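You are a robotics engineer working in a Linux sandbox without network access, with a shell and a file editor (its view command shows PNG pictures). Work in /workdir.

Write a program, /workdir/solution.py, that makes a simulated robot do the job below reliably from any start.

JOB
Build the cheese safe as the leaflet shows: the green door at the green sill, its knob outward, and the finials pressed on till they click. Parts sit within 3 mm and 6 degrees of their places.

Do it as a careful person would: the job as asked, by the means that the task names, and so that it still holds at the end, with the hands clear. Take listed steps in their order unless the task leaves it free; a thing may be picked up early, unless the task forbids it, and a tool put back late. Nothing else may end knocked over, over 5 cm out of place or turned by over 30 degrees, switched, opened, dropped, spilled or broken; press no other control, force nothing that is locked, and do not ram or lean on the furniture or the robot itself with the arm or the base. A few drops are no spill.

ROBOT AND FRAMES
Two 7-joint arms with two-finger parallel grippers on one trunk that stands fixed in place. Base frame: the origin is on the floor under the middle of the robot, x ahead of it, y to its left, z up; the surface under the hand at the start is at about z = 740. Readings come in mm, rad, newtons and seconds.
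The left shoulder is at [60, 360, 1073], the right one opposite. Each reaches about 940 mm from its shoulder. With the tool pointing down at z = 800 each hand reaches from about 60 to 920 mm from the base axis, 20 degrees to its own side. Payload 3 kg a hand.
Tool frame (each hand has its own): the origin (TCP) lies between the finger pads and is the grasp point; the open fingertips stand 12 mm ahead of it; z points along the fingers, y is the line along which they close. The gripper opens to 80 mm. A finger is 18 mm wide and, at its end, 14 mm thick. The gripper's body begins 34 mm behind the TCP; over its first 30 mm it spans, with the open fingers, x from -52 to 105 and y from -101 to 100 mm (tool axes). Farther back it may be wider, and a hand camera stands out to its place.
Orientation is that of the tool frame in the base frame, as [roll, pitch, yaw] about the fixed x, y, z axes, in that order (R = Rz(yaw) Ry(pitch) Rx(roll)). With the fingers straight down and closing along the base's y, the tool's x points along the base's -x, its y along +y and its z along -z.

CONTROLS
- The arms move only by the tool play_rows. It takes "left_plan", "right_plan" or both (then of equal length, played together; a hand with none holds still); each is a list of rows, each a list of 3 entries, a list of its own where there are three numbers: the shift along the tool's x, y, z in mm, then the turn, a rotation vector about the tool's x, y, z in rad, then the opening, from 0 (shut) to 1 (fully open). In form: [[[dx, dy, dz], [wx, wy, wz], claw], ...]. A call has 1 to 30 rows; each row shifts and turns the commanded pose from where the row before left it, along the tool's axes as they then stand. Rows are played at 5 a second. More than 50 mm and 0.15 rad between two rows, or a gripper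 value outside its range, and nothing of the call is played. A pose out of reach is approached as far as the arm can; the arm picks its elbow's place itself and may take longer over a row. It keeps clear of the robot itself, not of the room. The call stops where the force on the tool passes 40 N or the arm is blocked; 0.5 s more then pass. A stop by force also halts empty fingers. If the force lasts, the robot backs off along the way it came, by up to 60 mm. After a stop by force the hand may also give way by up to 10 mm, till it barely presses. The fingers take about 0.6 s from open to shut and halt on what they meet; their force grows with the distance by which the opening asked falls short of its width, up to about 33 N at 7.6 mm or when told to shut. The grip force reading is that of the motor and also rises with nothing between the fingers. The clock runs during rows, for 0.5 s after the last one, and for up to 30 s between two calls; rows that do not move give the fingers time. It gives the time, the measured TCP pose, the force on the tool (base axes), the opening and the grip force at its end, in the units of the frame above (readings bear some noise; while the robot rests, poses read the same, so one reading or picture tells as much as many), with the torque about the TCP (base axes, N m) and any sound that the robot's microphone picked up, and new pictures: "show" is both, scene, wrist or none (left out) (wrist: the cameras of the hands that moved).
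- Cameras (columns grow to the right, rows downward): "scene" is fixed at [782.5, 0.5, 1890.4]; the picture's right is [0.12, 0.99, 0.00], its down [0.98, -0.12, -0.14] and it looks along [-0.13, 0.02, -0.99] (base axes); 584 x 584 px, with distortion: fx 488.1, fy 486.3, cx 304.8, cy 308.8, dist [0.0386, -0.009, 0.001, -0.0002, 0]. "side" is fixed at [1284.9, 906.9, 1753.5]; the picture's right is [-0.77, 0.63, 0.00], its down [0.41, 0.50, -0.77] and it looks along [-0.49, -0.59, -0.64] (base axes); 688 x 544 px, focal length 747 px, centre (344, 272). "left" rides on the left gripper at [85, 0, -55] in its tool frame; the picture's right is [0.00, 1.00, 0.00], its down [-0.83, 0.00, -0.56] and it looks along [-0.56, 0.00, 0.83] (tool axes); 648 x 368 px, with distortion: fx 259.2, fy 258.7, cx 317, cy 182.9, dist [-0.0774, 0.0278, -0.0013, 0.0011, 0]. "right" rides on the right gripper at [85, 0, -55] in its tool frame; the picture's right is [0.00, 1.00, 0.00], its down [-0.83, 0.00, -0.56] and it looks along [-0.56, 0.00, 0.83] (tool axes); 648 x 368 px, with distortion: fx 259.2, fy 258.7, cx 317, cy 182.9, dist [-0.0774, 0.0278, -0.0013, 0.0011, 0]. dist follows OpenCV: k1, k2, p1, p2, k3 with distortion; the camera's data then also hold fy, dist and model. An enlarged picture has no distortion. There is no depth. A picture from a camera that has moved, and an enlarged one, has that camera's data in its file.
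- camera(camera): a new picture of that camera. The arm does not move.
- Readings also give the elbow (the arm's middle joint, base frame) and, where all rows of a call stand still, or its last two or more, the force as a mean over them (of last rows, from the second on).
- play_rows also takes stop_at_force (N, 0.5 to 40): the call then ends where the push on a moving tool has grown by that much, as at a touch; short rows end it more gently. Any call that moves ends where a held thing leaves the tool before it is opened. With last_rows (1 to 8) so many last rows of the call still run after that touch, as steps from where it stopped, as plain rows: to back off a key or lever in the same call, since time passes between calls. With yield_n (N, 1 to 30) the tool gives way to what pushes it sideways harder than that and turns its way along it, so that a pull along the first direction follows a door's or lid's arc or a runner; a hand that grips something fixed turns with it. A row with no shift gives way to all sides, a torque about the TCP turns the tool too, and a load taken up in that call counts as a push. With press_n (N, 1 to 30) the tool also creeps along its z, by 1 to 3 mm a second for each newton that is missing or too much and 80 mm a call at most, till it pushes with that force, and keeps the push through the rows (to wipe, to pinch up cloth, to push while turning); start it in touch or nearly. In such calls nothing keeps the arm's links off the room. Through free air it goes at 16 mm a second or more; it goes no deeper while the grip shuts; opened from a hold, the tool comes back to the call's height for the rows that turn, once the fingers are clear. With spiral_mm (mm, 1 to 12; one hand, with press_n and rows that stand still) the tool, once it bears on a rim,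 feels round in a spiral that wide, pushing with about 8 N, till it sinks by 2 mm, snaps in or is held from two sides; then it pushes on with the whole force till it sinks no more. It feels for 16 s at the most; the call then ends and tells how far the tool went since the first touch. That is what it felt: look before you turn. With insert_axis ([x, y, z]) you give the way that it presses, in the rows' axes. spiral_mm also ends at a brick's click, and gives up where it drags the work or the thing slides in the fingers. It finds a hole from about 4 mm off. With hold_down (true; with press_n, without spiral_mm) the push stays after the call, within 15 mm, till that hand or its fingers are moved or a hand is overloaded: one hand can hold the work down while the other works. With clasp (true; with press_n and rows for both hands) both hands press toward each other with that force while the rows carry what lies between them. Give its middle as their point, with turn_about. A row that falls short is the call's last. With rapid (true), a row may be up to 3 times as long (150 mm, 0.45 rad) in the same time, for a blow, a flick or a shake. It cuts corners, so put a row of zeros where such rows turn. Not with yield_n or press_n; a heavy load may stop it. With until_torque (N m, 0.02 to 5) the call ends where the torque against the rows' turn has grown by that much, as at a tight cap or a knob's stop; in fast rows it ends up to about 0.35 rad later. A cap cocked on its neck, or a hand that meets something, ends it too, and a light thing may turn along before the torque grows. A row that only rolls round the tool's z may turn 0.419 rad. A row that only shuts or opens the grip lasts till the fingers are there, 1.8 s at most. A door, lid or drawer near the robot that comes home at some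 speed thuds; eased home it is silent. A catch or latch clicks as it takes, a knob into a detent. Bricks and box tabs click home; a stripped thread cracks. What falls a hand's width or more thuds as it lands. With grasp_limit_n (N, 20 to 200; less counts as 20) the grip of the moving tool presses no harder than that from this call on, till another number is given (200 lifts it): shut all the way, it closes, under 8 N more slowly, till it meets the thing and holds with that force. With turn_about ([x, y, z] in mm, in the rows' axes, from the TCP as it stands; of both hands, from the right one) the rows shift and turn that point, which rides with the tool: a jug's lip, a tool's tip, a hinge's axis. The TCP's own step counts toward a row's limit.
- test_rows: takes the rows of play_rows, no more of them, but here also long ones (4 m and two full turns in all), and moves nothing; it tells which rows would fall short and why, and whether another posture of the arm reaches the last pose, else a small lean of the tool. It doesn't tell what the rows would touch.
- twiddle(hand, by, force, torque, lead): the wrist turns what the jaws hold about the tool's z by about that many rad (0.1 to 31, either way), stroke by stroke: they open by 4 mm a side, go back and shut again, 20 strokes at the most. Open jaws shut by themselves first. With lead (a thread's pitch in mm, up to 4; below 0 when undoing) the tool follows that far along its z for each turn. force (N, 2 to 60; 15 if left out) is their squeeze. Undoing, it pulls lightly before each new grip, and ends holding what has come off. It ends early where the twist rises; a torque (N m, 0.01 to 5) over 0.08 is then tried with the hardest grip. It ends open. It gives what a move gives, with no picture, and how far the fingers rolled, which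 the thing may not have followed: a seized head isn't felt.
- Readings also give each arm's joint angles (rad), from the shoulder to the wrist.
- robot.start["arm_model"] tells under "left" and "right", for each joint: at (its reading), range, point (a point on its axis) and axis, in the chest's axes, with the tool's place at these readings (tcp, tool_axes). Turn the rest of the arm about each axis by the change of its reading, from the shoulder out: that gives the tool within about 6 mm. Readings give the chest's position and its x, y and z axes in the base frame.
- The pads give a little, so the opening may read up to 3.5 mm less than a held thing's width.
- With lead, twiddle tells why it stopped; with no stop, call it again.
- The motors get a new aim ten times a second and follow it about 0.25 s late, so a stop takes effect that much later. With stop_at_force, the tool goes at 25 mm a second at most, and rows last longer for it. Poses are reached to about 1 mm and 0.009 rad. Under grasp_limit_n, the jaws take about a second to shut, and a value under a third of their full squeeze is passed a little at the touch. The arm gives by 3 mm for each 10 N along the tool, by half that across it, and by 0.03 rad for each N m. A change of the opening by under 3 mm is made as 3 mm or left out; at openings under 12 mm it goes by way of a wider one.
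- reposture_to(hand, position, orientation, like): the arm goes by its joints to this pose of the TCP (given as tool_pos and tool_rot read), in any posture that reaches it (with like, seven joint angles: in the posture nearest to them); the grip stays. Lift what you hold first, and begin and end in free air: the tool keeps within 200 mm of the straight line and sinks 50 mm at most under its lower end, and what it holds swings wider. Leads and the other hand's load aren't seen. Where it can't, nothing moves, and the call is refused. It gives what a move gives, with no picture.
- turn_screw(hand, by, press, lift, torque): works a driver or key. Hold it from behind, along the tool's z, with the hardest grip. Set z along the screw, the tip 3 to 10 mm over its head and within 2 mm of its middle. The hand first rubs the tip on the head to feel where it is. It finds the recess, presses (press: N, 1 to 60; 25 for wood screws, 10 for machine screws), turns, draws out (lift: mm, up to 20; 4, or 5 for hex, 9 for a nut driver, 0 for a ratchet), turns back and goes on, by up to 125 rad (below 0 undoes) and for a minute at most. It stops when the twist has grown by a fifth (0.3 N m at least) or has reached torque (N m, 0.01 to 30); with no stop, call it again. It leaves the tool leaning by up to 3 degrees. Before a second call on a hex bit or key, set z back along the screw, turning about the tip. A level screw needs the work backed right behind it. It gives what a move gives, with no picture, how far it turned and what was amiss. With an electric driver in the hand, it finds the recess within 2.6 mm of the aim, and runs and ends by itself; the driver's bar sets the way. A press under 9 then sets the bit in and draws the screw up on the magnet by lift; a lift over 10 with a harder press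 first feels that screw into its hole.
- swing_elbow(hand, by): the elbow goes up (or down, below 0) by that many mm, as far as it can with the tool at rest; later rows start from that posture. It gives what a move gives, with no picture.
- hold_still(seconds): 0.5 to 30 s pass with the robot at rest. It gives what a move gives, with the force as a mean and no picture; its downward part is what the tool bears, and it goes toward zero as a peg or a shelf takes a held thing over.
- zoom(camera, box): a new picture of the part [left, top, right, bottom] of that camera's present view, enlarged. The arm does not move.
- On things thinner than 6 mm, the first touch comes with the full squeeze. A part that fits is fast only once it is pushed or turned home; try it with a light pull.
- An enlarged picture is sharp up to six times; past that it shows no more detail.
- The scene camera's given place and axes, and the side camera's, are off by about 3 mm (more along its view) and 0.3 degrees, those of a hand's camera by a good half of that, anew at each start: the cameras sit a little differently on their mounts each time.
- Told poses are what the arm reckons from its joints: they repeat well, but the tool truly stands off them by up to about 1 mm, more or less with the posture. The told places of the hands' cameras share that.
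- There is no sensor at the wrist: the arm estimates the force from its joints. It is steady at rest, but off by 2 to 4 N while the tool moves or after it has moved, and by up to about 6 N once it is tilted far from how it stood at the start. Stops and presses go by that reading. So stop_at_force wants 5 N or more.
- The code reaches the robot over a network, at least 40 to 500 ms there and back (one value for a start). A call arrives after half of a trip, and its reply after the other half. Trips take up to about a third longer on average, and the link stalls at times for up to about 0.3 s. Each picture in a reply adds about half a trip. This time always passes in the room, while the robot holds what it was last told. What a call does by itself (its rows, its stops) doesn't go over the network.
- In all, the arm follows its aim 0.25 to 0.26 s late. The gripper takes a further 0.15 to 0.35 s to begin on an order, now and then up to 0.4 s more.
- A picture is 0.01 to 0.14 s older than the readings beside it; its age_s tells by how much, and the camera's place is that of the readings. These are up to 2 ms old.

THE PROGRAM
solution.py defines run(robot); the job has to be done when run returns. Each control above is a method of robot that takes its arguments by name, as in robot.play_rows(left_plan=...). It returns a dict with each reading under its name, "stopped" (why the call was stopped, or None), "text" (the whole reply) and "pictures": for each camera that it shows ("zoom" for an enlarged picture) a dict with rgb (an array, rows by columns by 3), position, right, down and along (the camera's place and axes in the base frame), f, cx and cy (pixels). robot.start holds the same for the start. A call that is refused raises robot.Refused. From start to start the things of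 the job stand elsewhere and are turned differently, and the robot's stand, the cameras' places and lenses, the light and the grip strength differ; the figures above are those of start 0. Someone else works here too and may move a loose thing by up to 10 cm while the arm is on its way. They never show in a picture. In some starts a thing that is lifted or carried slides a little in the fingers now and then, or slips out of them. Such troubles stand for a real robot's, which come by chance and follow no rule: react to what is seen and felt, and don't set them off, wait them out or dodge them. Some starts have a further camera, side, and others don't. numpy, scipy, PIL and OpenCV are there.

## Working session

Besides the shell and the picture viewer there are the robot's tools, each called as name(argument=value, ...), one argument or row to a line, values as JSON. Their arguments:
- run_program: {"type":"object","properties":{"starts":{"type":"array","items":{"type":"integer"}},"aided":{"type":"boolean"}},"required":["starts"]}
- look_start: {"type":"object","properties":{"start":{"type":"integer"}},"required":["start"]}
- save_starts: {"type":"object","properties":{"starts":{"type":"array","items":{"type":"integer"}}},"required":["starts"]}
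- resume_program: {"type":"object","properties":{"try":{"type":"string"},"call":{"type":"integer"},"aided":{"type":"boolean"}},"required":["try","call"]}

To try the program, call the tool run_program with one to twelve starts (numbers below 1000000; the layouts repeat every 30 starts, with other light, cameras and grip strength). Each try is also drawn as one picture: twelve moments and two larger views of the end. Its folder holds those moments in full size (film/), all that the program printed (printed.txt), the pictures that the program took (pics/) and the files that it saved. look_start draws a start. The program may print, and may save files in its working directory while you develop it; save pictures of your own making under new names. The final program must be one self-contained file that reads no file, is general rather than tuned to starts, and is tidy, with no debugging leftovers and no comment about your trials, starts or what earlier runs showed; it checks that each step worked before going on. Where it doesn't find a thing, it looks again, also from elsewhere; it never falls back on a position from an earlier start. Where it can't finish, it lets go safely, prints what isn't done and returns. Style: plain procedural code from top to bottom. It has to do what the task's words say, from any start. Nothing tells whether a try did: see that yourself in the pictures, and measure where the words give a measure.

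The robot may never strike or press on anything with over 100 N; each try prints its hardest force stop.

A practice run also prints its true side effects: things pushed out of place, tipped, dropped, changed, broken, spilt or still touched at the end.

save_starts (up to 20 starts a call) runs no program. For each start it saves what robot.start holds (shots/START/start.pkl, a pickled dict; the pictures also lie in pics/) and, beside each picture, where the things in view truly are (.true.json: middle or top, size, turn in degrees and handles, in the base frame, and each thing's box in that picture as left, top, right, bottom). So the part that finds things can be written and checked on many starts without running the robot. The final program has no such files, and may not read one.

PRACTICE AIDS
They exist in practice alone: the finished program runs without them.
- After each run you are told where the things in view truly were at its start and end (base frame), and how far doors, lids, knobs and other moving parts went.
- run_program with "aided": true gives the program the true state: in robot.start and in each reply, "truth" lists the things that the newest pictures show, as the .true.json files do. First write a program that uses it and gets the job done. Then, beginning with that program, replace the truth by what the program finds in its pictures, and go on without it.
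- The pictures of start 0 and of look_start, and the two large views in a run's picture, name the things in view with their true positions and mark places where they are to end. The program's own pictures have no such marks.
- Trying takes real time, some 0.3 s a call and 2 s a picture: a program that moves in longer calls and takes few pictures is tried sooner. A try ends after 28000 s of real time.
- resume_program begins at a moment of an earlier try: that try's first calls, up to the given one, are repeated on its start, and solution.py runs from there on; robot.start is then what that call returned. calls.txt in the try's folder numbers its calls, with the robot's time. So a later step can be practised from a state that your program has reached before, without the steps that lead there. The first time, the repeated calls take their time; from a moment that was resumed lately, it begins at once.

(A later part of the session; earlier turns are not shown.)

run_program(
  starts=[30,31,32,33,34,35,36,37,38,39,40,41],
  aided=true,
)

```text
start 30: the program ran to its end; ended at 1071 s after 478 calls; force stops 0; side effects: none; picture: runs/039_start30/film.png
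truly, at the start (base frame, mm): cheese safe floor middle [612.0, 49.0, 752.0], turned 96.0 degrees; grooved post middle [725.0, -145.0, 844.0], turned 90.0 degrees; grooved post middle [655.0, -145.0, 844.0], turned 180.0 degrees; grooved post middle [585.0, -145.0, 844.0], turned 90.0 degrees; grooved post middle [515.0, -145.0, 844.0], turned 0.0 degrees; gauze door middle [731.0, -285.0, 821.0], turned 90.0 degrees; gauze panel middle [655.0, -285.0, 821.0], turned 90.0 degrees; gauze panel middle [585.0, -285.0, 821.0], turned 90.0 degrees; gauze panel middle [515.0, -285.0, 821.0], turned 90.0 degrees; cheese safe roof middle [593.0, 314.0, 789.0], turned 87.0 degrees; wooden finial middle [737.0, 217.0, 768.0], turned 87.0 degrees; wooden finial middle [740.0, 277.0, 768.0], turned 87.0 degrees; wooden finial middle [743.0, 337.0, 768.0], turned 87.0 degrees; wooden finial middle [745.0, 397.0, 768.0], turned 87.0 degrees; panel board middle [620.0, -245.0, 754.0], turned 90.0 degrees; leaflet middle [350.0, 365.0, 873.0], turned 90.0 degrees
truly, at the end (base frame, mm): cheese safe floor middle [612.0, 49.0, 752.0], turned 96.0 degrees; grooved post middle [524.0, 120.0, 842.0], turned -84.0 degrees; grooved post middle [457.0, 256.0, 757.0], turned -2.0 degrees; grooved post middle [683.0, 137.0, 842.0], turned -174.0 degrees; grooved post middle [540.0, -39.0, 842.0], turned 6.0 degrees; gauze door middle [731.0, -285.0, 821.0], turned 90.0 degrees; gauze panel middle [655.0, -285.0, 821.0], turned 90.0 degrees; gauze panel middle [585.0, -285.0, 821.0], turned 90.0 degrees; gauze panel middle [515.0, -285.0, 821.0], turned 90.0 degrees; cheese safe roof middle [593.0, 314.0, 789.0], turned 87.0 degrees; wooden finial middle [737.0, 217.0, 768.0], turned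 87.0 degrees; wooden finial middle [740.0, 277.0, 768.0], turned 87.0 degrees; wooden finial middle [743.0, 337.0, 768.0], turned 87.0 degrees; wooden finial middle [745.0, 397.0, 768.0], turned 87.0 degrees; copper jam pan middle [420.0, -860.0, 905.0], turned 90.0 degrees; leaflet middle [350.0, 365.0, 873.0], turned 90.0 degrees
Taking stock again: the post 3 slipped out of the fingers #65
Taking stock again: the post 3 was not found #100
Taking stock again: the post 3 is not where it was #140
Taking stock again: the post 3 was not found #172
SLID post #231 s0.71 d[-0.8, -1.5, 13.9] r[0.4, 0.1, -0.2] #231
Taking stock again: the post 4 slipped out of the fingers #232
Taking stock again: there is no way to take the next part #339
Taking stock again: there is no way to take the next part #367
Taking stock again: there is no way to take the next part #389
Taking stock again: there is no way to take the next part #411
Taking stock again: there is no way to take the next part #433
Taking stock again: there is no way to take the next part #455
Taking stock again: there is no way to take the next part #477
Not done: the post 3 is not in place; the panel 1 is not in place; the panel 2 is not in place; the panel 3 is not in place; the door is not in place; the roof is not in place; the finial 1 is not in place; the finial 2 is not in place; the finial 3 is not in place; the finial 4 is not in place; not every finial has clicked #478
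calls 478 sim 1071.3 real 1418 #478

start 31: the program ran to its end; ended at 881 s after 473 calls; force stops 0; side effects: none; picture: runs/039_start31/film.png
truly, at the start (base frame, mm): cheese safe floor middle [650.0, -121.0, 752.0], turned 96.0 degrees; grooved post middle [775.0, -295.0, 844.0], turned 90.0 degrees; grooved post middle [705.0, -295.0, 844.0], turned 180.0 degrees; grooved post middle [635.0, -295.0, 844.0], turned 90.0 degrees; grooved post middle [565.0, -295.0, 844.0], turned 0.0 degrees; gauze door middle [781.0, -435.0, 821.0], turned 90.0 degrees; gauze panel middle [705.0, -435.0, 821.0], turned 90.0 degrees; gauze panel middle [635.0, -435.0, 821.0], turned 90.0 degrees; gauze panel middle [565.0, -435.0, 821.0], turned 90.0 degrees; cheese safe roof middle [642.0, 141.0, 789.0], turned 92.0 degrees; wooden finial middle [793.0, 56.0, 768.0], turned 92.0 degrees; wooden finial middle [791.0, 116.0, 768.0], turned 92.0 degrees; wooden finial middle [789.0, 176.0, 768.0], turned 92.0 degrees; wooden finial middle [787.0, 236.0, 768.0], turned 92.0 degrees; leaflet middle [396.0, 208.0, 873.0], turned 91.0 degrees; roof board middle [672.0, 142.0, 751.0], turned 92.0 degrees
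truly, at the end (base frame, mm): cheese safe floor middle [650.0, -121.0, 752.0], turned 96.0 degrees; grooved post middle [562.0, -50.0, 842.0], turned -84.0 degrees; grooved post middle [720.0, -32.0, 842.0], turned -174.0 degrees; grooved post middle [739.0, -192.0, 842.0], turned 96.0 degrees; grooved post middle [579.0, -209.0, 842.0], turned 6.0 degrees; gauze door middle [735.0, -111.0, 833.0], turned 97.0 degrees; gauze panel middle [660.0, -200.0, 833.0], turned 6.0 degrees; gauze panel middle [642.0, -41.0, 833.0], turned 6.0 degrees; gauze panel middle [571.0, -129.0, 833.0], turned 96.0 degrees; cheese safe roof middle [650.0, -121.0, 932.0], turned -173.0 degrees; wooden finial middle [720.0, -32.0, 933.0], turned 99.0 degrees; wooden finial middle [562.0, -50.0, 933.0], turned 98.0 degrees; wooden finial middle [579.0, -209.0, 933.0], turned 98.0 degrees; wooden finial middle [738.0, -192.0, 933.0], turned 105.0 degrees; checked napkin middle [452.0, -534.0, 765.0], its own corners [[430.0, -532.0, 752.0], [431.0, -419.0, 744.0], [450.0, -647.0, 772.0], [417.0, -595.0, 740.0]], 19% lying open
Taking stock again: the post 2 slipped out of the fingers #40
The cheese safe is built. #473
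calls 473 sim 880.6 real 1349 #473

start 32: the program ran to its end; ended at 983 s after 495 calls; force stops 1, the hardest at 40 N; side effects: none; picture: runs/039_start32/film.png
truly, at the start (base frame, mm): cheese safe floor middle [754.0, 20.0, 752.0], turned -90.0 degrees; grooved post middle [775.0, -145.0, 844.0], turned 90.0 degrees; grooved post middle [705.0, -145.0, 844.0], turned 180.0 degrees; grooved post middle [635.0, -145.0, 844.0], turned 90.0 degrees; grooved post middle [565.0, -145.0, 844.0], turned 0.0 degrees; gauze door middle [781.0, -285.0, 821.0], turned 90.0 degrees; gauze panel middle [705.0, -285.0, 821.0], turned 90.0 degrees; gauze panel middle [635.0, -285.0, 821.0], turned 90.0 degrees; gauze panel middle [565.0, -285.0, 821.0], turned 90.0 degrees; cheese safe roof middle [640.0, 305.0, 789.0], turned 90.0 degrees; wooden finial middle [776.0, 201.0, 764.0], turned -42.0 degrees; wooden finial middle [788.0, 275.0, 768.0], turned 90.0 degrees; wooden finial middle [788.0, 335.0, 768.0], turned 90.0 degrees; wooden finial middle [788.0, 395.0, 768.0], turned 90.0 degrees; blue t-shirt middle [398.0, 4.0, 772.0], its own corners (two of the hem, then the upper outer ends) [[319.0, 0.0, 741.0], [391.0, 8.0, 741.0], [447.0, -94.0, 741.0], [343.0, 81.0, 741.0]], the middle of its top edge [482.0, -18.0, 745.0], 20% lying open; panel board middle [670.0, -245.0, 754.0], turned 90.0 degrees
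truly, at the end (base frame, mm): cheese safe floor middle [654.0, 29.0, 752.0], turned -90.0 degrees; grooved post middle [574.0, 109.0, 842.0], turned -89.0 degrees; grooved post middle [733.0, -51.0, 842.0], turned 89.0 degrees; grooved post middle [574.0, -51.0, 842.0], turned 0.0 degrees; grooved post middle [735.0, 109.0, 842.0], turned -180.0 degrees; gauze door middle [569.0, 29.0, 833.0], turned -90.0 degrees; gauze panel middle [735.0, 29.0, 833.0], turned 90.0 degrees; gauze panel middle [655.0, 109.0, 833.0], turned 0.0 degrees; gauze panel middle [654.0, -50.0, 833.0], turned 180.0 degrees; cheese safe roof middle [654.0, 29.0, 932.0], turned 90.0 degrees; wooden finial middle [734.0, -51.0, 933.0], turned 105.0 degrees; wooden finial middle [735.0, 109.0, 933.0], turned 92.0 degrees; wooden finial middle [574.0, 110.0, 933.0], turned 91.0 degrees; wooden finial middle [574.0, -51.0, 933.0], turned 90.0 degrees; copper jam pan middle [470.0, -860.0, 905.0], turned 90.0 degrees; leaflet middle [398.0, 369.0, 873.0], turned 89.0 degrees
The cheese safe is built. #495
calls 495 sim 983.0 real 1348 #495

start 33: the program ran to its end; ended at 668 s after 294 calls; force stops 0; side effects: none; picture: runs/039_start33/film.png
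truly, at the start (base frame, mm): cheese safe floor middle [709.0, 44.0, 752.0], turned -174.0 degrees; grooved post middle [775.0, -145.0, 844.0], turned 90.0 degrees; grooved post middle [705.0, -145.0, 844.0], turned 180.0 degrees; grooved post middle [635.0, -145.0, 844.0], turned 90.0 degrees; grooved post middle [565.0, -145.0, 844.0], turned 0.0 degrees; gauze door middle [781.0, -285.0, 821.0], turned 90.0 degrees; gauze panel middle [705.0, -285.0, 821.0], turned 90.0 degrees; gauze panel middle [635.0, -285.0, 821.0], turned 90.0 degrees; gauze panel middle [565.0, -285.0, 821.0], turned 90.0 degrees; cheese safe roof middle [640.0, 305.0, 789.0], turned 90.0 degrees; wooden finial middle [779.0, 223.0, 764.0], turned -50.0 degrees; wooden finial middle [788.0, 275.0, 768.0], turned 90.0 degrees; wooden finial middle [788.0, 335.0, 768.0], turned 90.0 degrees; wooden finial middle [784.0, 377.0, 764.0], turned -160.0 degrees; leaflet middle [406.0, 346.0, 873.0], turned 90.0 degrees; copper jam pan middle [470.0, -860.0, 905.0], turned 90.0 degrees
truly, at the end (base frame, mm): cheese safe floor middle [637.0, 32.0, 752.0], turned -179.0 degrees; grooved post middle [558.0, -49.0, 842.0], turned 0.0 degrees; grooved post middle [723.0, -145.0, 845.0], turned -180.0 degrees; grooved post middle [686.0, -147.0, 851.0], turned 93.0 degrees; grooved post middle [565.0, -145.0, 844.0], turned 0.0 degrees; gauze door middle [781.0, -285.0, 821.0], turned 90.0 degrees; gauze panel middle [705.0, -285.0, 821.0], turned 90.0 degrees; gauze panel middle [635.0, -285.0, 821.0], turned 90.0 degrees; gauze panel middle [565.0, -285.0, 821.0], turned 90.0 degrees; cheese safe roof middle [640.0, 305.0, 789.0], turned 90.0 degrees; wooden finial middle [779.0, 223.0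, 764.0], turned -50.0 degrees; wooden finial middle [788.0, 275.0, 768.0], turned 90.0 degrees; wooden finial middle [788.0, 335.0, 768.0], turned 90.0 degrees; wooden finial middle [784.0, 377.0, 764.0], turned -160.0 degrees; copper jam pan middle [470.0, -860.0, 905.0], turned 90.0 degrees; leaflet middle [406.0, 346.0, 873.0], turned 90.0 degrees
Taking stock again: the post 2 slipped out of the fingers #76
Taking stock again: the post 2 is not where it was #116
Taking stock again: the post 2 was not found #149
Taking stock again: the post 2 was not found #182
Taking stock again: the post 2 was not found #215
Taking stock again: the post 2 is not where it was #254
Taking stock again: the post 2 is not where it was #293
Not done: the post 1 is not in place; the post 2 is not in place; the post 3 is not in place; the panel 1 is not in place; the panel 2 is not in place; the panel 3 is not in place; the door is not in place; the roof is not in place; the finial 1 is not in place; the finial 2 is not in place; the finial 3 is not in place; the finial 4 is not in place; not every finial has clicked #294
calls 294 sim 667.4 real 953 #294

start 34: the program ran to its end; ended at 1428 s after 606 calls; force stops 0; side effects: none; picture: runs/039_start34/film.png
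truly, at the start (base frame, mm): cheese safe floor middle [528.0, -60.0, 752.0], turned 94.0 degrees; grooved post middle [675.0, -245.0, 844.0], turned 90.0 degrees; grooved post middle [605.0, -245.0, 844.0], turned 180.0 degrees; grooved post middle [535.0, -245.0, 844.0], turned 90.0 degrees; grooved post middle [465.0, -245.0, 844.0], turned 0.0 degrees; gauze door middle [681.0, -385.0, 821.0], turned 90.0 degrees; gauze panel middle [605.0, -385.0, 821.0], turned 90.0 degrees; gauze panel middle [535.0, -385.0, 821.0], turned 90.0 degrees; gauze panel middle [465.0, -385.0, 821.0], turned 90.0 degrees; cheese safe roof middle [540.0, 202.0, 789.0], turned 91.0 degrees; wooden finial middle [690.0, 116.0, 768.0], turned 91.0 degrees; wooden finial middle [688.0, 176.0, 768.0], turned 91.0 degrees; wooden finial middle [687.0, 236.0, 768.0], turned 91.0 degrees; wooden finial middle [685.0, 296.0, 768.0], turned 91.0 degrees; roof board middle [570.0, 203.0, 751.0], turned 91.0 degrees; panel board middle [570.0, -345.0, 754.0], turned 90.0 degrees
truly, at the end (base frame, mm): cheese safe floor middle [528.0, -60.0, 752.0], turned 94.0 degrees; grooved post middle [603.0, 24.0, 842.0], turned -177.0 degrees; grooved post middle [613.0, -136.0, 842.0], turned 94.0 degrees; grooved post middle [443.0, 15.0, 842.0], turned -86.0 degrees; grooved post middle [454.0, -145.0, 842.0], turned 4.0 degrees; gauze door middle [614.0, -55.0, 833.0], turned 94.0 degrees; gauze panel middle [523.0, 20.0, 833.0], turned 4.0 degrees; gauze panel middle [533.0, -140.0, 833.0], turned 3.0 degrees; gauze panel middle [449.0, -65.0, 833.0], turned 94.0 degrees; cheese safe roof middle [528.0, -61.0, 932.0], turned 94.0 degrees; wooden finial middle [653.0, 8.0, 752.0], turned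 40.0 degrees; wooden finial middle [613.0, -136.0, 933.0], turned 95.0 degrees; wooden finial middle [603.0, 25.0, 933.0], turned 92.0 degrees; wooden finial middle [454.0, -145.0, 933.0], turned 94.0 degrees; checked napkin middle [352.0, -484.0, 765.0], its own corners [[330.0, -482.0, 752.0], [331.0, -369.0, 744.0], [350.0, -597.0, 772.0], [317.0, -545.0, 740.0]], 19% lying open; copper jam pan middle [370.0, -960.0, 905.0], turned 90.0 degrees
SLID panel #175 s0.46 d[-1.4, -0.1, 1.1] r[-0.0, -4.2, 0.2] #175
miss panel 1  enters [15.2, 2.9] #176
miss panel 1  enters [3.0, 3.6] #188
Taking stock again: the finial 1 slipped out of the fingers #362
miss finial 2  #419
miss finial 2  #427
Taking stock again: there is no way to take the next part #485
Taking stock again: there is no way to take the next part #506
Taking stock again: there is no way to take the next part #524
Taking stock again: there is no way to take the next part #542
Taking stock again: there is no way to take the next part #560
Taking stock again: there is no way to take the next part #586
Taking stock again: there is no way to take the next part #605
Not done: the finial 1 is not in place; not every finial has clicked #606
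calls 606 sim 1427.5 real 1886 #606

start 35: the program ran to its end; ended at 939 s after 497 calls; force stops 0; side effects: none; picture: runs/039_start35/film.png
truly, at the start (base frame, mm): cheese safe floor middle [623.0, 27.0, 752.0], turned 88.0 degrees; grooved post middle [675.0, -145.0, 844.0], turned 90.0 degrees; grooved post middle [605.0, -145.0, 844.0], turned 180.0 degrees; grooved post middle [535.0, -145.0, 844.0], turned 90.0 degrees; grooved post middle [465.0, -145.0, 844.0], turned 0.0 degrees; gauze door middle [681.0, -285.0, 821.0], turned 90.0 degrees; gauze panel middle [605.0, -285.0, 821.0], turned 90.0 degrees; gauze panel middle [535.0, -285.0, 821.0], turned 90.0 degrees; gauze panel middle [465.0, -285.0, 821.0], turned 90.0 degrees; cheese safe roof middle [544.0, 289.0, 789.0], turned 91.0 degrees; wooden finial middle [694.0, 201.0, 768.0], turned 91.0 degrees; wooden finial middle [693.0, 261.0, 768.0], turned 91.0 degrees; wooden finial middle [692.0, 321.0, 768.0], turned 91.0 degrees; wooden finial middle [689.0, 366.0, 764.0], turned -81.0 degrees; roof board middle [574.0, 289.0, 751.0], turned 91.0 degrees; panel board middle [570.0, -245.0, 754.0], turned 90.0 degrees
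truly, at the end (base frame, mm): cheese safe floor middle [623.0, 27.0, 752.0], turned 88.0 degrees; grooved post middle [701.0, -55.0, 842.0], turned 87.0 degrees; grooved post middle [706.0, 105.0, 842.0], turned 178.0 degrees; grooved post middle [540.0, -50.0, 842.0], turned -2.0 degrees; grooved post middle [546.0, 110.0, 842.0], turned -92.0 degrees; gauze door middle [709.0, 25.0, 833.0], turned 88.0 degrees; gauze panel middle [620.0, -52.0, 833.0], turned 178.0 degrees; gauze panel middle [543.0, 30.0, 833.0], turned 88.0 degrees; gauze panel middle [626.0, 107.0, 833.0], turned 178.0 degrees; cheese safe roof middle [623.0, 27.0, 932.0], turned 88.0 degrees; wooden finial middle [701.0, -55.0, 933.0], turned 89.0 degrees; wooden finial middle [546.0, 110.0, 933.0], turned 87.0 degrees; wooden finial middle [706.0, 105.0, 933.0], turned 90.0 degrees; wooden finial middle [540.0, -50.0, 933.0], turned 100.0 degrees; copper jam pan middle [370.0, -860.0, 905.0], turned 90.0 degrees; leaflet middle [302.0, 367.0, 873.0], turned 92.0 degrees
Taking stock again: the post 1 slipped out of the fingers #37
SLID roof #338 s0.70 d[-2.5, 0.1, 4.6] r[0.3, 3.3, -0.3] #338
The cheese safe is built. #497
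calls 497 sim 939.4 real 1444 #497

start 36: the program ran to its end; ended at 1531 s after 653 calls; force stops 0; side effects: none; picture: runs/039_start36/film.png
truly, at the start (base frame, mm): cheese safe floor middle [698.0, 83.0, 752.0], turned -3.0 degrees; grooved post middle [725.0, -95.0, 844.0], turned 90.0 degrees; grooved post middle [655.0, -95.0, 844.0], turned 180.0 degrees; grooved post middle [585.0, -95.0, 844.0], turned 90.0 degrees; grooved post middle [515.0, -95.0, 844.0], turned 0.0 degrees; gauze door middle [731.0, -235.0, 821.0], turned 90.0 degrees; gauze panel middle [655.0, -235.0, 821.0], turned 90.0 degrees; gauze panel middle [585.0, -235.0, 821.0], turned 90.0 degrees; gauze panel middle [515.0, -235.0, 821.0], turned 90.0 degrees; cheese safe roof middle [589.0, 347.0, 789.0], turned 93.0 degrees; wooden finial middle [743.0, 219.0, 756.0], turned -84.0 degrees; wooden finial middle [752.0, 286.0, 764.0], turned -48.0 degrees; wooden finial middle [735.0, 386.0, 768.0], turned 93.0 degrees; wooden finial middle [731.0, 446.0, 768.0], turned 93.0 degrees; panel board middle [620.0, -195.0, 754.0], turned 90.0 degrees; roof board middle [619.0, 349.0, 751.0], turned 93.0 degrees
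truly, at the end (base frame, mm): cheese safe floor middle [602.0, 75.0, 752.0], turned -1.0 degrees; grooved post middle [523.0, 156.0, 842.0], turned -90.0 degrees; grooved post middle [681.0, -7.0, 842.0], turned 89.0 degrees; grooved post middle [520.0, -4.0, 842.0], turned -1.0 degrees; grooved post middle [683.0, 153.0, 842.0], turned 179.0 degrees; gauze door middle [601.0, -11.0, 833.0], turned -1.0 degrees; gauze panel middle [603.0, 154.0, 833.0], turned -1.0 degrees; gauze panel middle [522.0, 75.0, 833.0], turned 89.0 degrees; gauze panel middle [682.0, 73.0, 833.0], turned 89.0 degrees; cheese safe roof middle [602.0, 75.0, 932.0], turned 89.0 degrees; wooden finial middle [523.0, 156.0, 933.0], turned 73.0 degrees; wooden finial middle [520.0, -4.0, 933.0], turned 103.0 degrees; wooden finial middle [681.0, -7.0, 933.0], turned 93.0 degrees; wooden finial middle [683.0, 153.0, 933.0], turned 93.0 degrees; copper jam pan middle [420.0, -810.0, 905.0], turned 90.0 degrees; leaflet middle [343.0, 420.0, 873.0], turned 90.0 degrees
Taking stock again: the post 3 slipped out of the fingers #96
Taking stock again: the post 2 is not where it was #147
The cheese safe is built. #653
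calls 653 sim 1531.0 real 2008 #653

start 37: the program ran to its end; ended at 1303 s after 669 calls; force stops 0; side effects: none; picture: runs/039_start37/film.png
truly, at the start (base frame, mm): cheese safe floor middle [580.0, -104.0, 752.0], turned -4.0 degrees; grooved post middle [675.0, -295.0, 844.0], turned 90.0 degrees; grooved post middle [605.0, -295.0, 844.0], turned 180.0 degrees; grooved post middle [535.0, -295.0, 844.0], turned 90.0 degrees; grooved post middle [465.0, -295.0, 844.0], turned 0.0 degrees; gauze door middle [681.0, -435.0, 821.0], turned 90.0 degrees; gauze panel middle [605.0, -435.0, 821.0], turned 90.0 degrees; gauze panel middle [535.0, -435.0, 821.0], turned 90.0 degrees; gauze panel middle [465.0, -435.0, 821.0], turned 90.0 degrees; cheese safe roof middle [540.0, 155.0, 789.0], turned 90.0 degrees; wooden finial middle [688.0, 65.0, 768.0], turned 90.0 degrees; wooden finial middle [670.0, 115.0, 764.0], turned -28.0 degrees; wooden finial middle [688.0, 185.0, 768.0], turned 90.0 degrees; wooden finial middle [688.0, 245.0, 768.0], turned 90.0 degrees; roof board middle [570.0, 155.0, 751.0], turned 90.0 degrees; panel board middle [570.0, -395.0, 754.0], turned 90.0 degrees
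truly, at the end (base frame, mm): cheese safe floor middle [580.0, -104.0, 752.0], turned -4.0 degrees; grooved post middle [655.0, -189.0, 842.0], turned 86.0 degrees; grooved post middle [506.0, -19.0, 842.0], turned -94.0 degrees; grooved post middle [495.0, -179.0, 842.0], turned -4.0 degrees; grooved post middle [665.0, -29.0, 842.0], turned 176.0 degrees; gauze door middle [576.0, -190.0, 833.0], turned -4.0 degrees; gauze panel middle [585.0, -24.0, 833.0], turned 177.0 degrees; gauze panel middle [660.0, -108.0, 833.0], turned 86.0 degrees; gauze panel middle [501.0, -99.0, 833.0], turned 86.0 degrees; cheese safe roof middle [580.0, -104.0, 931.0], turned 86.0 degrees; wooden finial middle [665.0, -29.0, 933.0], turned 87.0 degrees; wooden finial middle [655.0, -189.0, 933.0], turned 97.0 degrees; wooden finial middle [495.0, -179.0, 933.0], turned 86.0 degrees; wooden finial middle [506.0, -19.0, 933.0], turned 91.0 degrees; checked napkin middle [352.0, -534.0, 765.0], its own corners [[330.0, -532.0, 752.0], [331.0, -419.0, 744.0], [350.0, -647.0, 772.0], [317.0, -595.0, 740.0]], 19% lying open
Taking stock again: the post 1 slipped out of the fingers #41
Taking stock again: the post 1 slipped out of the fingers #133
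miss panel 2  enters [9.1, 7.1] #382
miss panel 2  enters [12.4, 2.7] #397
Taking stock again: the fingers met something near the finial 3 #531
The cheese safe is built. #669
calls 669 sim 1302.8 real 1898 #669

start 38: the program ran to its end; ended at 903 s after 410 calls; force stops 0; side effects: none; picture: runs/039_start38/film.png
truly, at the start (base frame, mm): cheese safe floor middle [701.0, 41.0, 752.0], turned -180.0 degrees; grooved post middle [725.0, -145.0, 844.0], turned 90.0 degrees; grooved post middle [655.0, -145.0, 844.0], turned 180.0 degrees; grooved post middle [585.0, -145.0, 844.0], turned 90.0 degrees; grooved post middle [515.0, -145.0, 844.0], turned 0.0 degrees; gauze door middle [731.0, -285.0, 821.0], turned 90.0 degrees; gauze panel middle [655.0, -285.0, 821.0], turned 90.0 degrees; gauze panel middle [585.0, -285.0, 821.0], turned 90.0 degrees; gauze panel middle [515.0, -285.0, 821.0], turned 90.0 degrees; cheese safe roof middle [590.0, 305.0, 789.0], turned 90.0 degrees; wooden finial middle [738.0, 215.0, 768.0], turned 90.0 degrees; wooden finial middle [738.0, 275.0, 768.0], turned 90.0 degrees; wooden finial middle [738.0, 335.0, 768.0], turned 90.0 degrees; wooden finial middle [738.0, 395.0, 768.0], turned 90.0 degrees; leaflet middle [352.0, 343.0, 873.0], turned 91.0 degrees; panel board middle [620.0, -245.0, 754.0], turned 90.0 degrees
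truly, at the end (base frame, mm): cheese safe floor middle [604.0, 28.0, 752.0], turned 176.0 degrees; grooved post middle [529.0, 114.0, 842.0], turned -94.0 degrees; grooved post middle [678.0, -57.0, 842.0], turned 86.0 degrees; grooved post middle [689.0, 103.0, 842.0], turned 176.0 degrees; grooved post middle [519.0, -46.0, 842.0], turned -4.0 degrees; gauze door middle [610.0, 114.0, 833.0], turned 176.0 degrees; gauze panel middle [599.0, -51.0, 833.0], turned 176.0 degrees; gauze panel middle [524.0, 34.0, 833.0], turned 87.0 degrees; gauze panel middle [683.0, 23.0, 833.0], turned 86.0 degrees; cheese safe roof middle [604.0, 28.0, 932.0], turned 86.0 degrees; wooden finial middle [689.0, 102.0, 933.0], turned 86.0 degrees; wooden finial middle [678.0, -57.0, 933.0], turned 86.0 degrees; wooden finial middle [529.0, 114.0, 933.0], turned 87.0 degrees; wooden finial middle [519.0, -46.0, 933.0], turned 86.0 degrees; copper jam pan middle [420.0, -860.0, 905.0], turned 90.0 degrees; leaflet middle [352.0, 343.0, 873.0], turned 91.0 degrees
miss post 2  #60
The cheese safe is built. #410
calls 410 sim 902.4 real 1250 #410

start 39: the program ran to its end; ended at 871 s after 475 calls; force stops 0; side effects: none; picture: runs/039_start39/film.png
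truly, at the start (base frame, mm): cheese safe floor middle [629.0, -66.0, 752.0], turned -179.0 degrees; grooved post middle [775.0, -245.0, 844.0], turned 90.0 degrees; grooved post middle [705.0, -245.0, 844.0], turned 180.0 degrees; grooved post middle [635.0, -245.0, 844.0], turned 90.0 degrees; grooved post middle [565.0, -245.0, 844.0], turned 0.0 degrees; gauze door middle [781.0, -385.0, 821.0], turned 90.0 degrees; gauze panel middle [705.0, -385.0, 821.0], turned 90.0 degrees; gauze panel middle [635.0, -385.0, 821.0], turned 90.0 degrees; gauze panel middle [565.0, -385.0, 821.0], turned 90.0 degrees; cheese safe roof middle [640.0, 205.0, 789.0], turned 90.0 degrees; wooden finial middle [788.0, 115.0, 768.0], turned 90.0 degrees; wooden finial middle [788.0, 175.0, 768.0], turned 90.0 degrees; wooden finial middle [800.0, 218.0, 764.0], turned -99.0 degrees; wooden finial middle [788.0, 295.0, 768.0], turned 90.0 degrees; leaflet middle [402.0, 265.0, 873.0], turned 90.0 degrees; checked napkin middle [452.0, -484.0, 765.0], its own corners [[430.0, -482.0, 752.0], [431.0, -369.0, 744.0], [450.0, -597.0, 772.0], [417.0, -545.0, 740.0]], 19% lying open
truly, at the end (base frame, mm): cheese safe floor middle [629.0, -66.0, 752.0], turned -179.0 degrees; grooved post middle [707.0, 16.0, 842.0], turned -178.0 degrees; grooved post middle [711.0, -144.0, 842.0], turned 92.0 degrees; grooved post middle [547.0, 13.0, 842.0], turned -87.0 degrees; grooved post middle [551.0, -148.0, 842.0], turned 1.0 degrees; gauze door middle [627.0, 20.0, 833.0], turned -179.0 degrees; gauze panel middle [631.0, -146.0, 833.0], turned 1.0 degrees; gauze panel middle [549.0, -68.0, 833.0], turned 92.0 degrees; gauze panel middle [710.0, -64.0, 833.0], turned 91.0 degrees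; cheese safe roof middle [630.0, -66.0, 932.0], turned 91.0 degrees; wooden finial middle [707.0, 16.0, 933.0], turned 92.0 degrees; wooden finial middle [547.0, 13.0, 933.0], turned 91.0 degrees; wooden finial middle [711.0, -144.0, 933.0], turned 107.0 degrees; wooden finial middle [551.0, -148.0, 933.0], turned 91.0 degrees; checked napkin middle [452.0, -484.0, 765.0], its own corners [[430.0, -482.0, 752.0], [431.0, -369.0, 744.0], [450.0, -597.0, 772.0], [417.0, -545.0, 740.0]], 19% lying open; copper jam pan middle [470.0, -960.0, 905.0], turned 90.0 degrees
miss door  enters [13.6, 2.8] #240
miss door  enters [4.1, 4.1] #253
miss door  enters [4.5, 6.3] #265
miss finial 1  #345
The cheese safe is built. #475
calls 475 sim 870.8 real 1300 #475

start 40: the program ran to its end; ended at 849 s after 462 calls; force stops 0; side effects: none; picture: runs/039_start40/film.png
truly, at the start (base frame, mm): cheese safe floor middle [602.0, 22.0, 752.0], turned -92.0 degrees; grooved post middle [725.0, -145.0, 844.0], turned 90.0 degrees; grooved post middle [655.0, -145.0, 844.0], turned 180.0 degrees; grooved post middle [585.0, -145.0, 844.0], turned 90.0 degrees; grooved post middle [515.0, -145.0, 844.0], turned 0.0 degrees; gauze door middle [731.0, -285.0, 821.0], turned 90.0 degrees; gauze panel middle [655.0, -285.0, 821.0], turned 90.0 degrees; gauze panel middle [585.0, -285.0, 821.0], turned 90.0 degrees; gauze panel middle [515.0, -285.0, 821.0], turned 90.0 degrees; cheese safe roof middle [598.0, 314.0, 789.0], turned 90.0 degrees; wooden finial middle [746.0, 224.0, 768.0], turned 90.0 degrees; wooden finial middle [746.0, 284.0, 768.0], turned 90.0 degrees; wooden finial middle [746.0, 344.0, 768.0], turned 90.0 degrees; wooden finial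 middle [746.0, 404.0, 768.0], turned 90.0 degrees; panel board middle [620.0, -245.0, 754.0], turned 90.0 degrees; checked napkin middle [402.0, -384.0, 765.0], its own corners [[380.0, -382.0, 752.0], [381.0, -269.0, 744.0], [400.0, -497.0, 772.0], [367.0, -445.0, 740.0]], 19% lying open
truly, at the end (base frame, mm): cheese safe floor middle [602.0, 22.0, 752.0], turned -92.0 degrees; grooved post middle [525.0, 105.0, 842.0], turned -92.0 degrees; grooved post middle [680.0, -61.0, 842.0], turned 87.0 degrees; grooved post middle [685.0, 99.0, 842.0], turned 178.0 degrees; grooved post middle [520.0, -55.0, 842.0], turned -3.0 degrees; gauze door middle [517.0, 26.0, 833.0], turned -92.0 degrees; gauze panel middle [600.0, -58.0, 833.0], turned 178.0 degrees; gauze panel middle [683.0, 19.0, 833.0], turned 88.0 degrees; gauze panel middle [605.0, 103.0, 833.0], turned 178.0 degrees; cheese safe roof middle [603.0, 22.0, 932.0], turned 88.0 degrees; wooden finial middle [685.0, 99.0, 933.0], turned 88.0 degrees; wooden finial middle [525.0, 105.0, 933.0], turned 88.0 degrees; wooden finial middle [680.0, -61.0, 933.0], turned 88.0 degrees; wooden finial middle [520.0, -55.0, 933.0], turned 88.0 degrees; copper jam pan middle [420.0, -860.0, 905.0], turned 90.0 degrees; leaflet middle [354.0, 363.0, 873.0], turned 88.0 degrees
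miss post 2  #43
Taking stock again: the post 4 slipped out of the fingers #65
miss finial 4  #446
The cheese safe is built. #462
calls 462 sim 848.9 real 1311 #462

start 41: the program ran to its end; ended at 864 s after 512 calls; force stops 1, the hardest at 40 N; side effects: none; picture: runs/039_start41/film.png
truly, at the start (base frame, mm): cheese safe floor middle [622.0, 29.0, 752.0], turned 176.0 degrees; grooved post middle [675.0, -145.0, 844.0], turned 90.0 degrees; grooved post middle [605.0, -145.0, 844.0], turned 180.0 degrees; grooved post middle [535.0, -145.0, 844.0], turned 90.0 degrees; grooved post middle [465.0, -145.0, 844.0], turned 0.0 degrees; gauze door middle [681.0, -285.0, 821.0], turned 90.0 degrees; gauze panel middle [605.0, -285.0, 821.0], turned 90.0 degrees; gauze panel middle [535.0, -285.0, 821.0], turned 90.0 degrees; gauze panel middle [465.0, -285.0, 821.0], turned 90.0 degrees; cheese safe roof middle [541.0, 319.0, 789.0], turned 88.0 degrees; wooden finial middle [685.0, 223.0, 768.0], turned 88.0 degrees; wooden finial middle [687.0, 283.0, 768.0], turned 88.0 degrees; wooden finial middle [687.0, 360.0, 764.0], turned -144.0 degrees; wooden finial middle [692.0, 403.0, 768.0], turned 88.0 degrees; panel board middle [570.0, -245.0, 754.0], turned 90.0 degrees; leaflet middle [300.0, 365.0, 873.0], turned 90.0 degrees
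truly, at the end (base frame, mm): cheese safe floor middle [622.0, 29.0, 752.0], turned 176.0 degrees; grooved post middle [696.0, -57.0, 842.0], turned 85.0 degrees; grooved post middle [548.0, 115.0, 842.0], turned -94.0 degrees; grooved post middle [537.0, -45.0, 842.0], turned -4.0 degrees; grooved post middle [708.0, 103.0, 842.0], turned 176.0 degrees; gauze door middle [629.0, 115.0, 833.0], turned 176.0 degrees; gauze panel middle [617.0, -51.0, 833.0], turned 176.0 degrees; gauze panel middle [542.0, 36.0, 833.0], turned 86.0 degrees; gauze panel middle [702.0, 23.0, 833.0], turned 86.0 degrees; cheese safe roof middle [622.0, 29.0, 932.0], turned 86.0 degrees; wooden finial middle [537.0, -45.0, 933.0], turned 85.0 degrees; wooden finial middle [708.0, 103.0, 933.0], turned 83.0 degrees; wooden finial middle [696.0, -57.0, 933.0], turned 97.0 degrees; wooden finial middle [549.0, 115.0, 933.0], turned 76.0 degrees; copper jam pan middle [370.0, -860.0, 905.0], turned 90.0 degrees; leaflet middle [300.0, 365.0, 873.0], turned 90.0 degrees
miss post 2  #89
miss post 2  #97
miss post 2  #102
miss panel 3  enters [13.1, 3.7] #170
miss panel 3  enters [3.7, 4.1] #182
miss panel 3  enters [12.4, 3.0] #194
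miss panel 3  enters [4.6, 4.6] #207
miss panel 3  enters [12.8, 3.1] #221
miss panel 3  enters [3.6, 3.9] #234
The cheese safe is built. #512
calls 512 sim 864.2 real 1322 #512
```

```bash
cd /workdir && wc -l src/*.py && cat build.sh && ls dev && ls runs | tail -15
```

```text
   239 src/a_geometry.py
   216 src/b_vision.py
   204 src/c_search.py
   230 src/d_arm.py
   234 src/e_motion.py
   297 src/f_find.py
   645 src/g_job.py
  2065 total
#!/bin/bash
# build.sh [dev files...]
cd /workdir; cat src/*.py > solution.py; for f in "$@"; do cat dev/$f*.py >> solution.py; done; python -m py_compile solution.py && wc -l solution.py
a_log.py
c_diag.py
h_head.py
l_lower.py
p_probe.py
r_resume.py
s_swing.py
x_slip.py
038_start18
038_start21
038_start29
039_start30
039_start31
039_start32
039_start33
039_start34
039_start35
039_start36
039_start37
039_start38
039_start39
039_start40
039_start41
```

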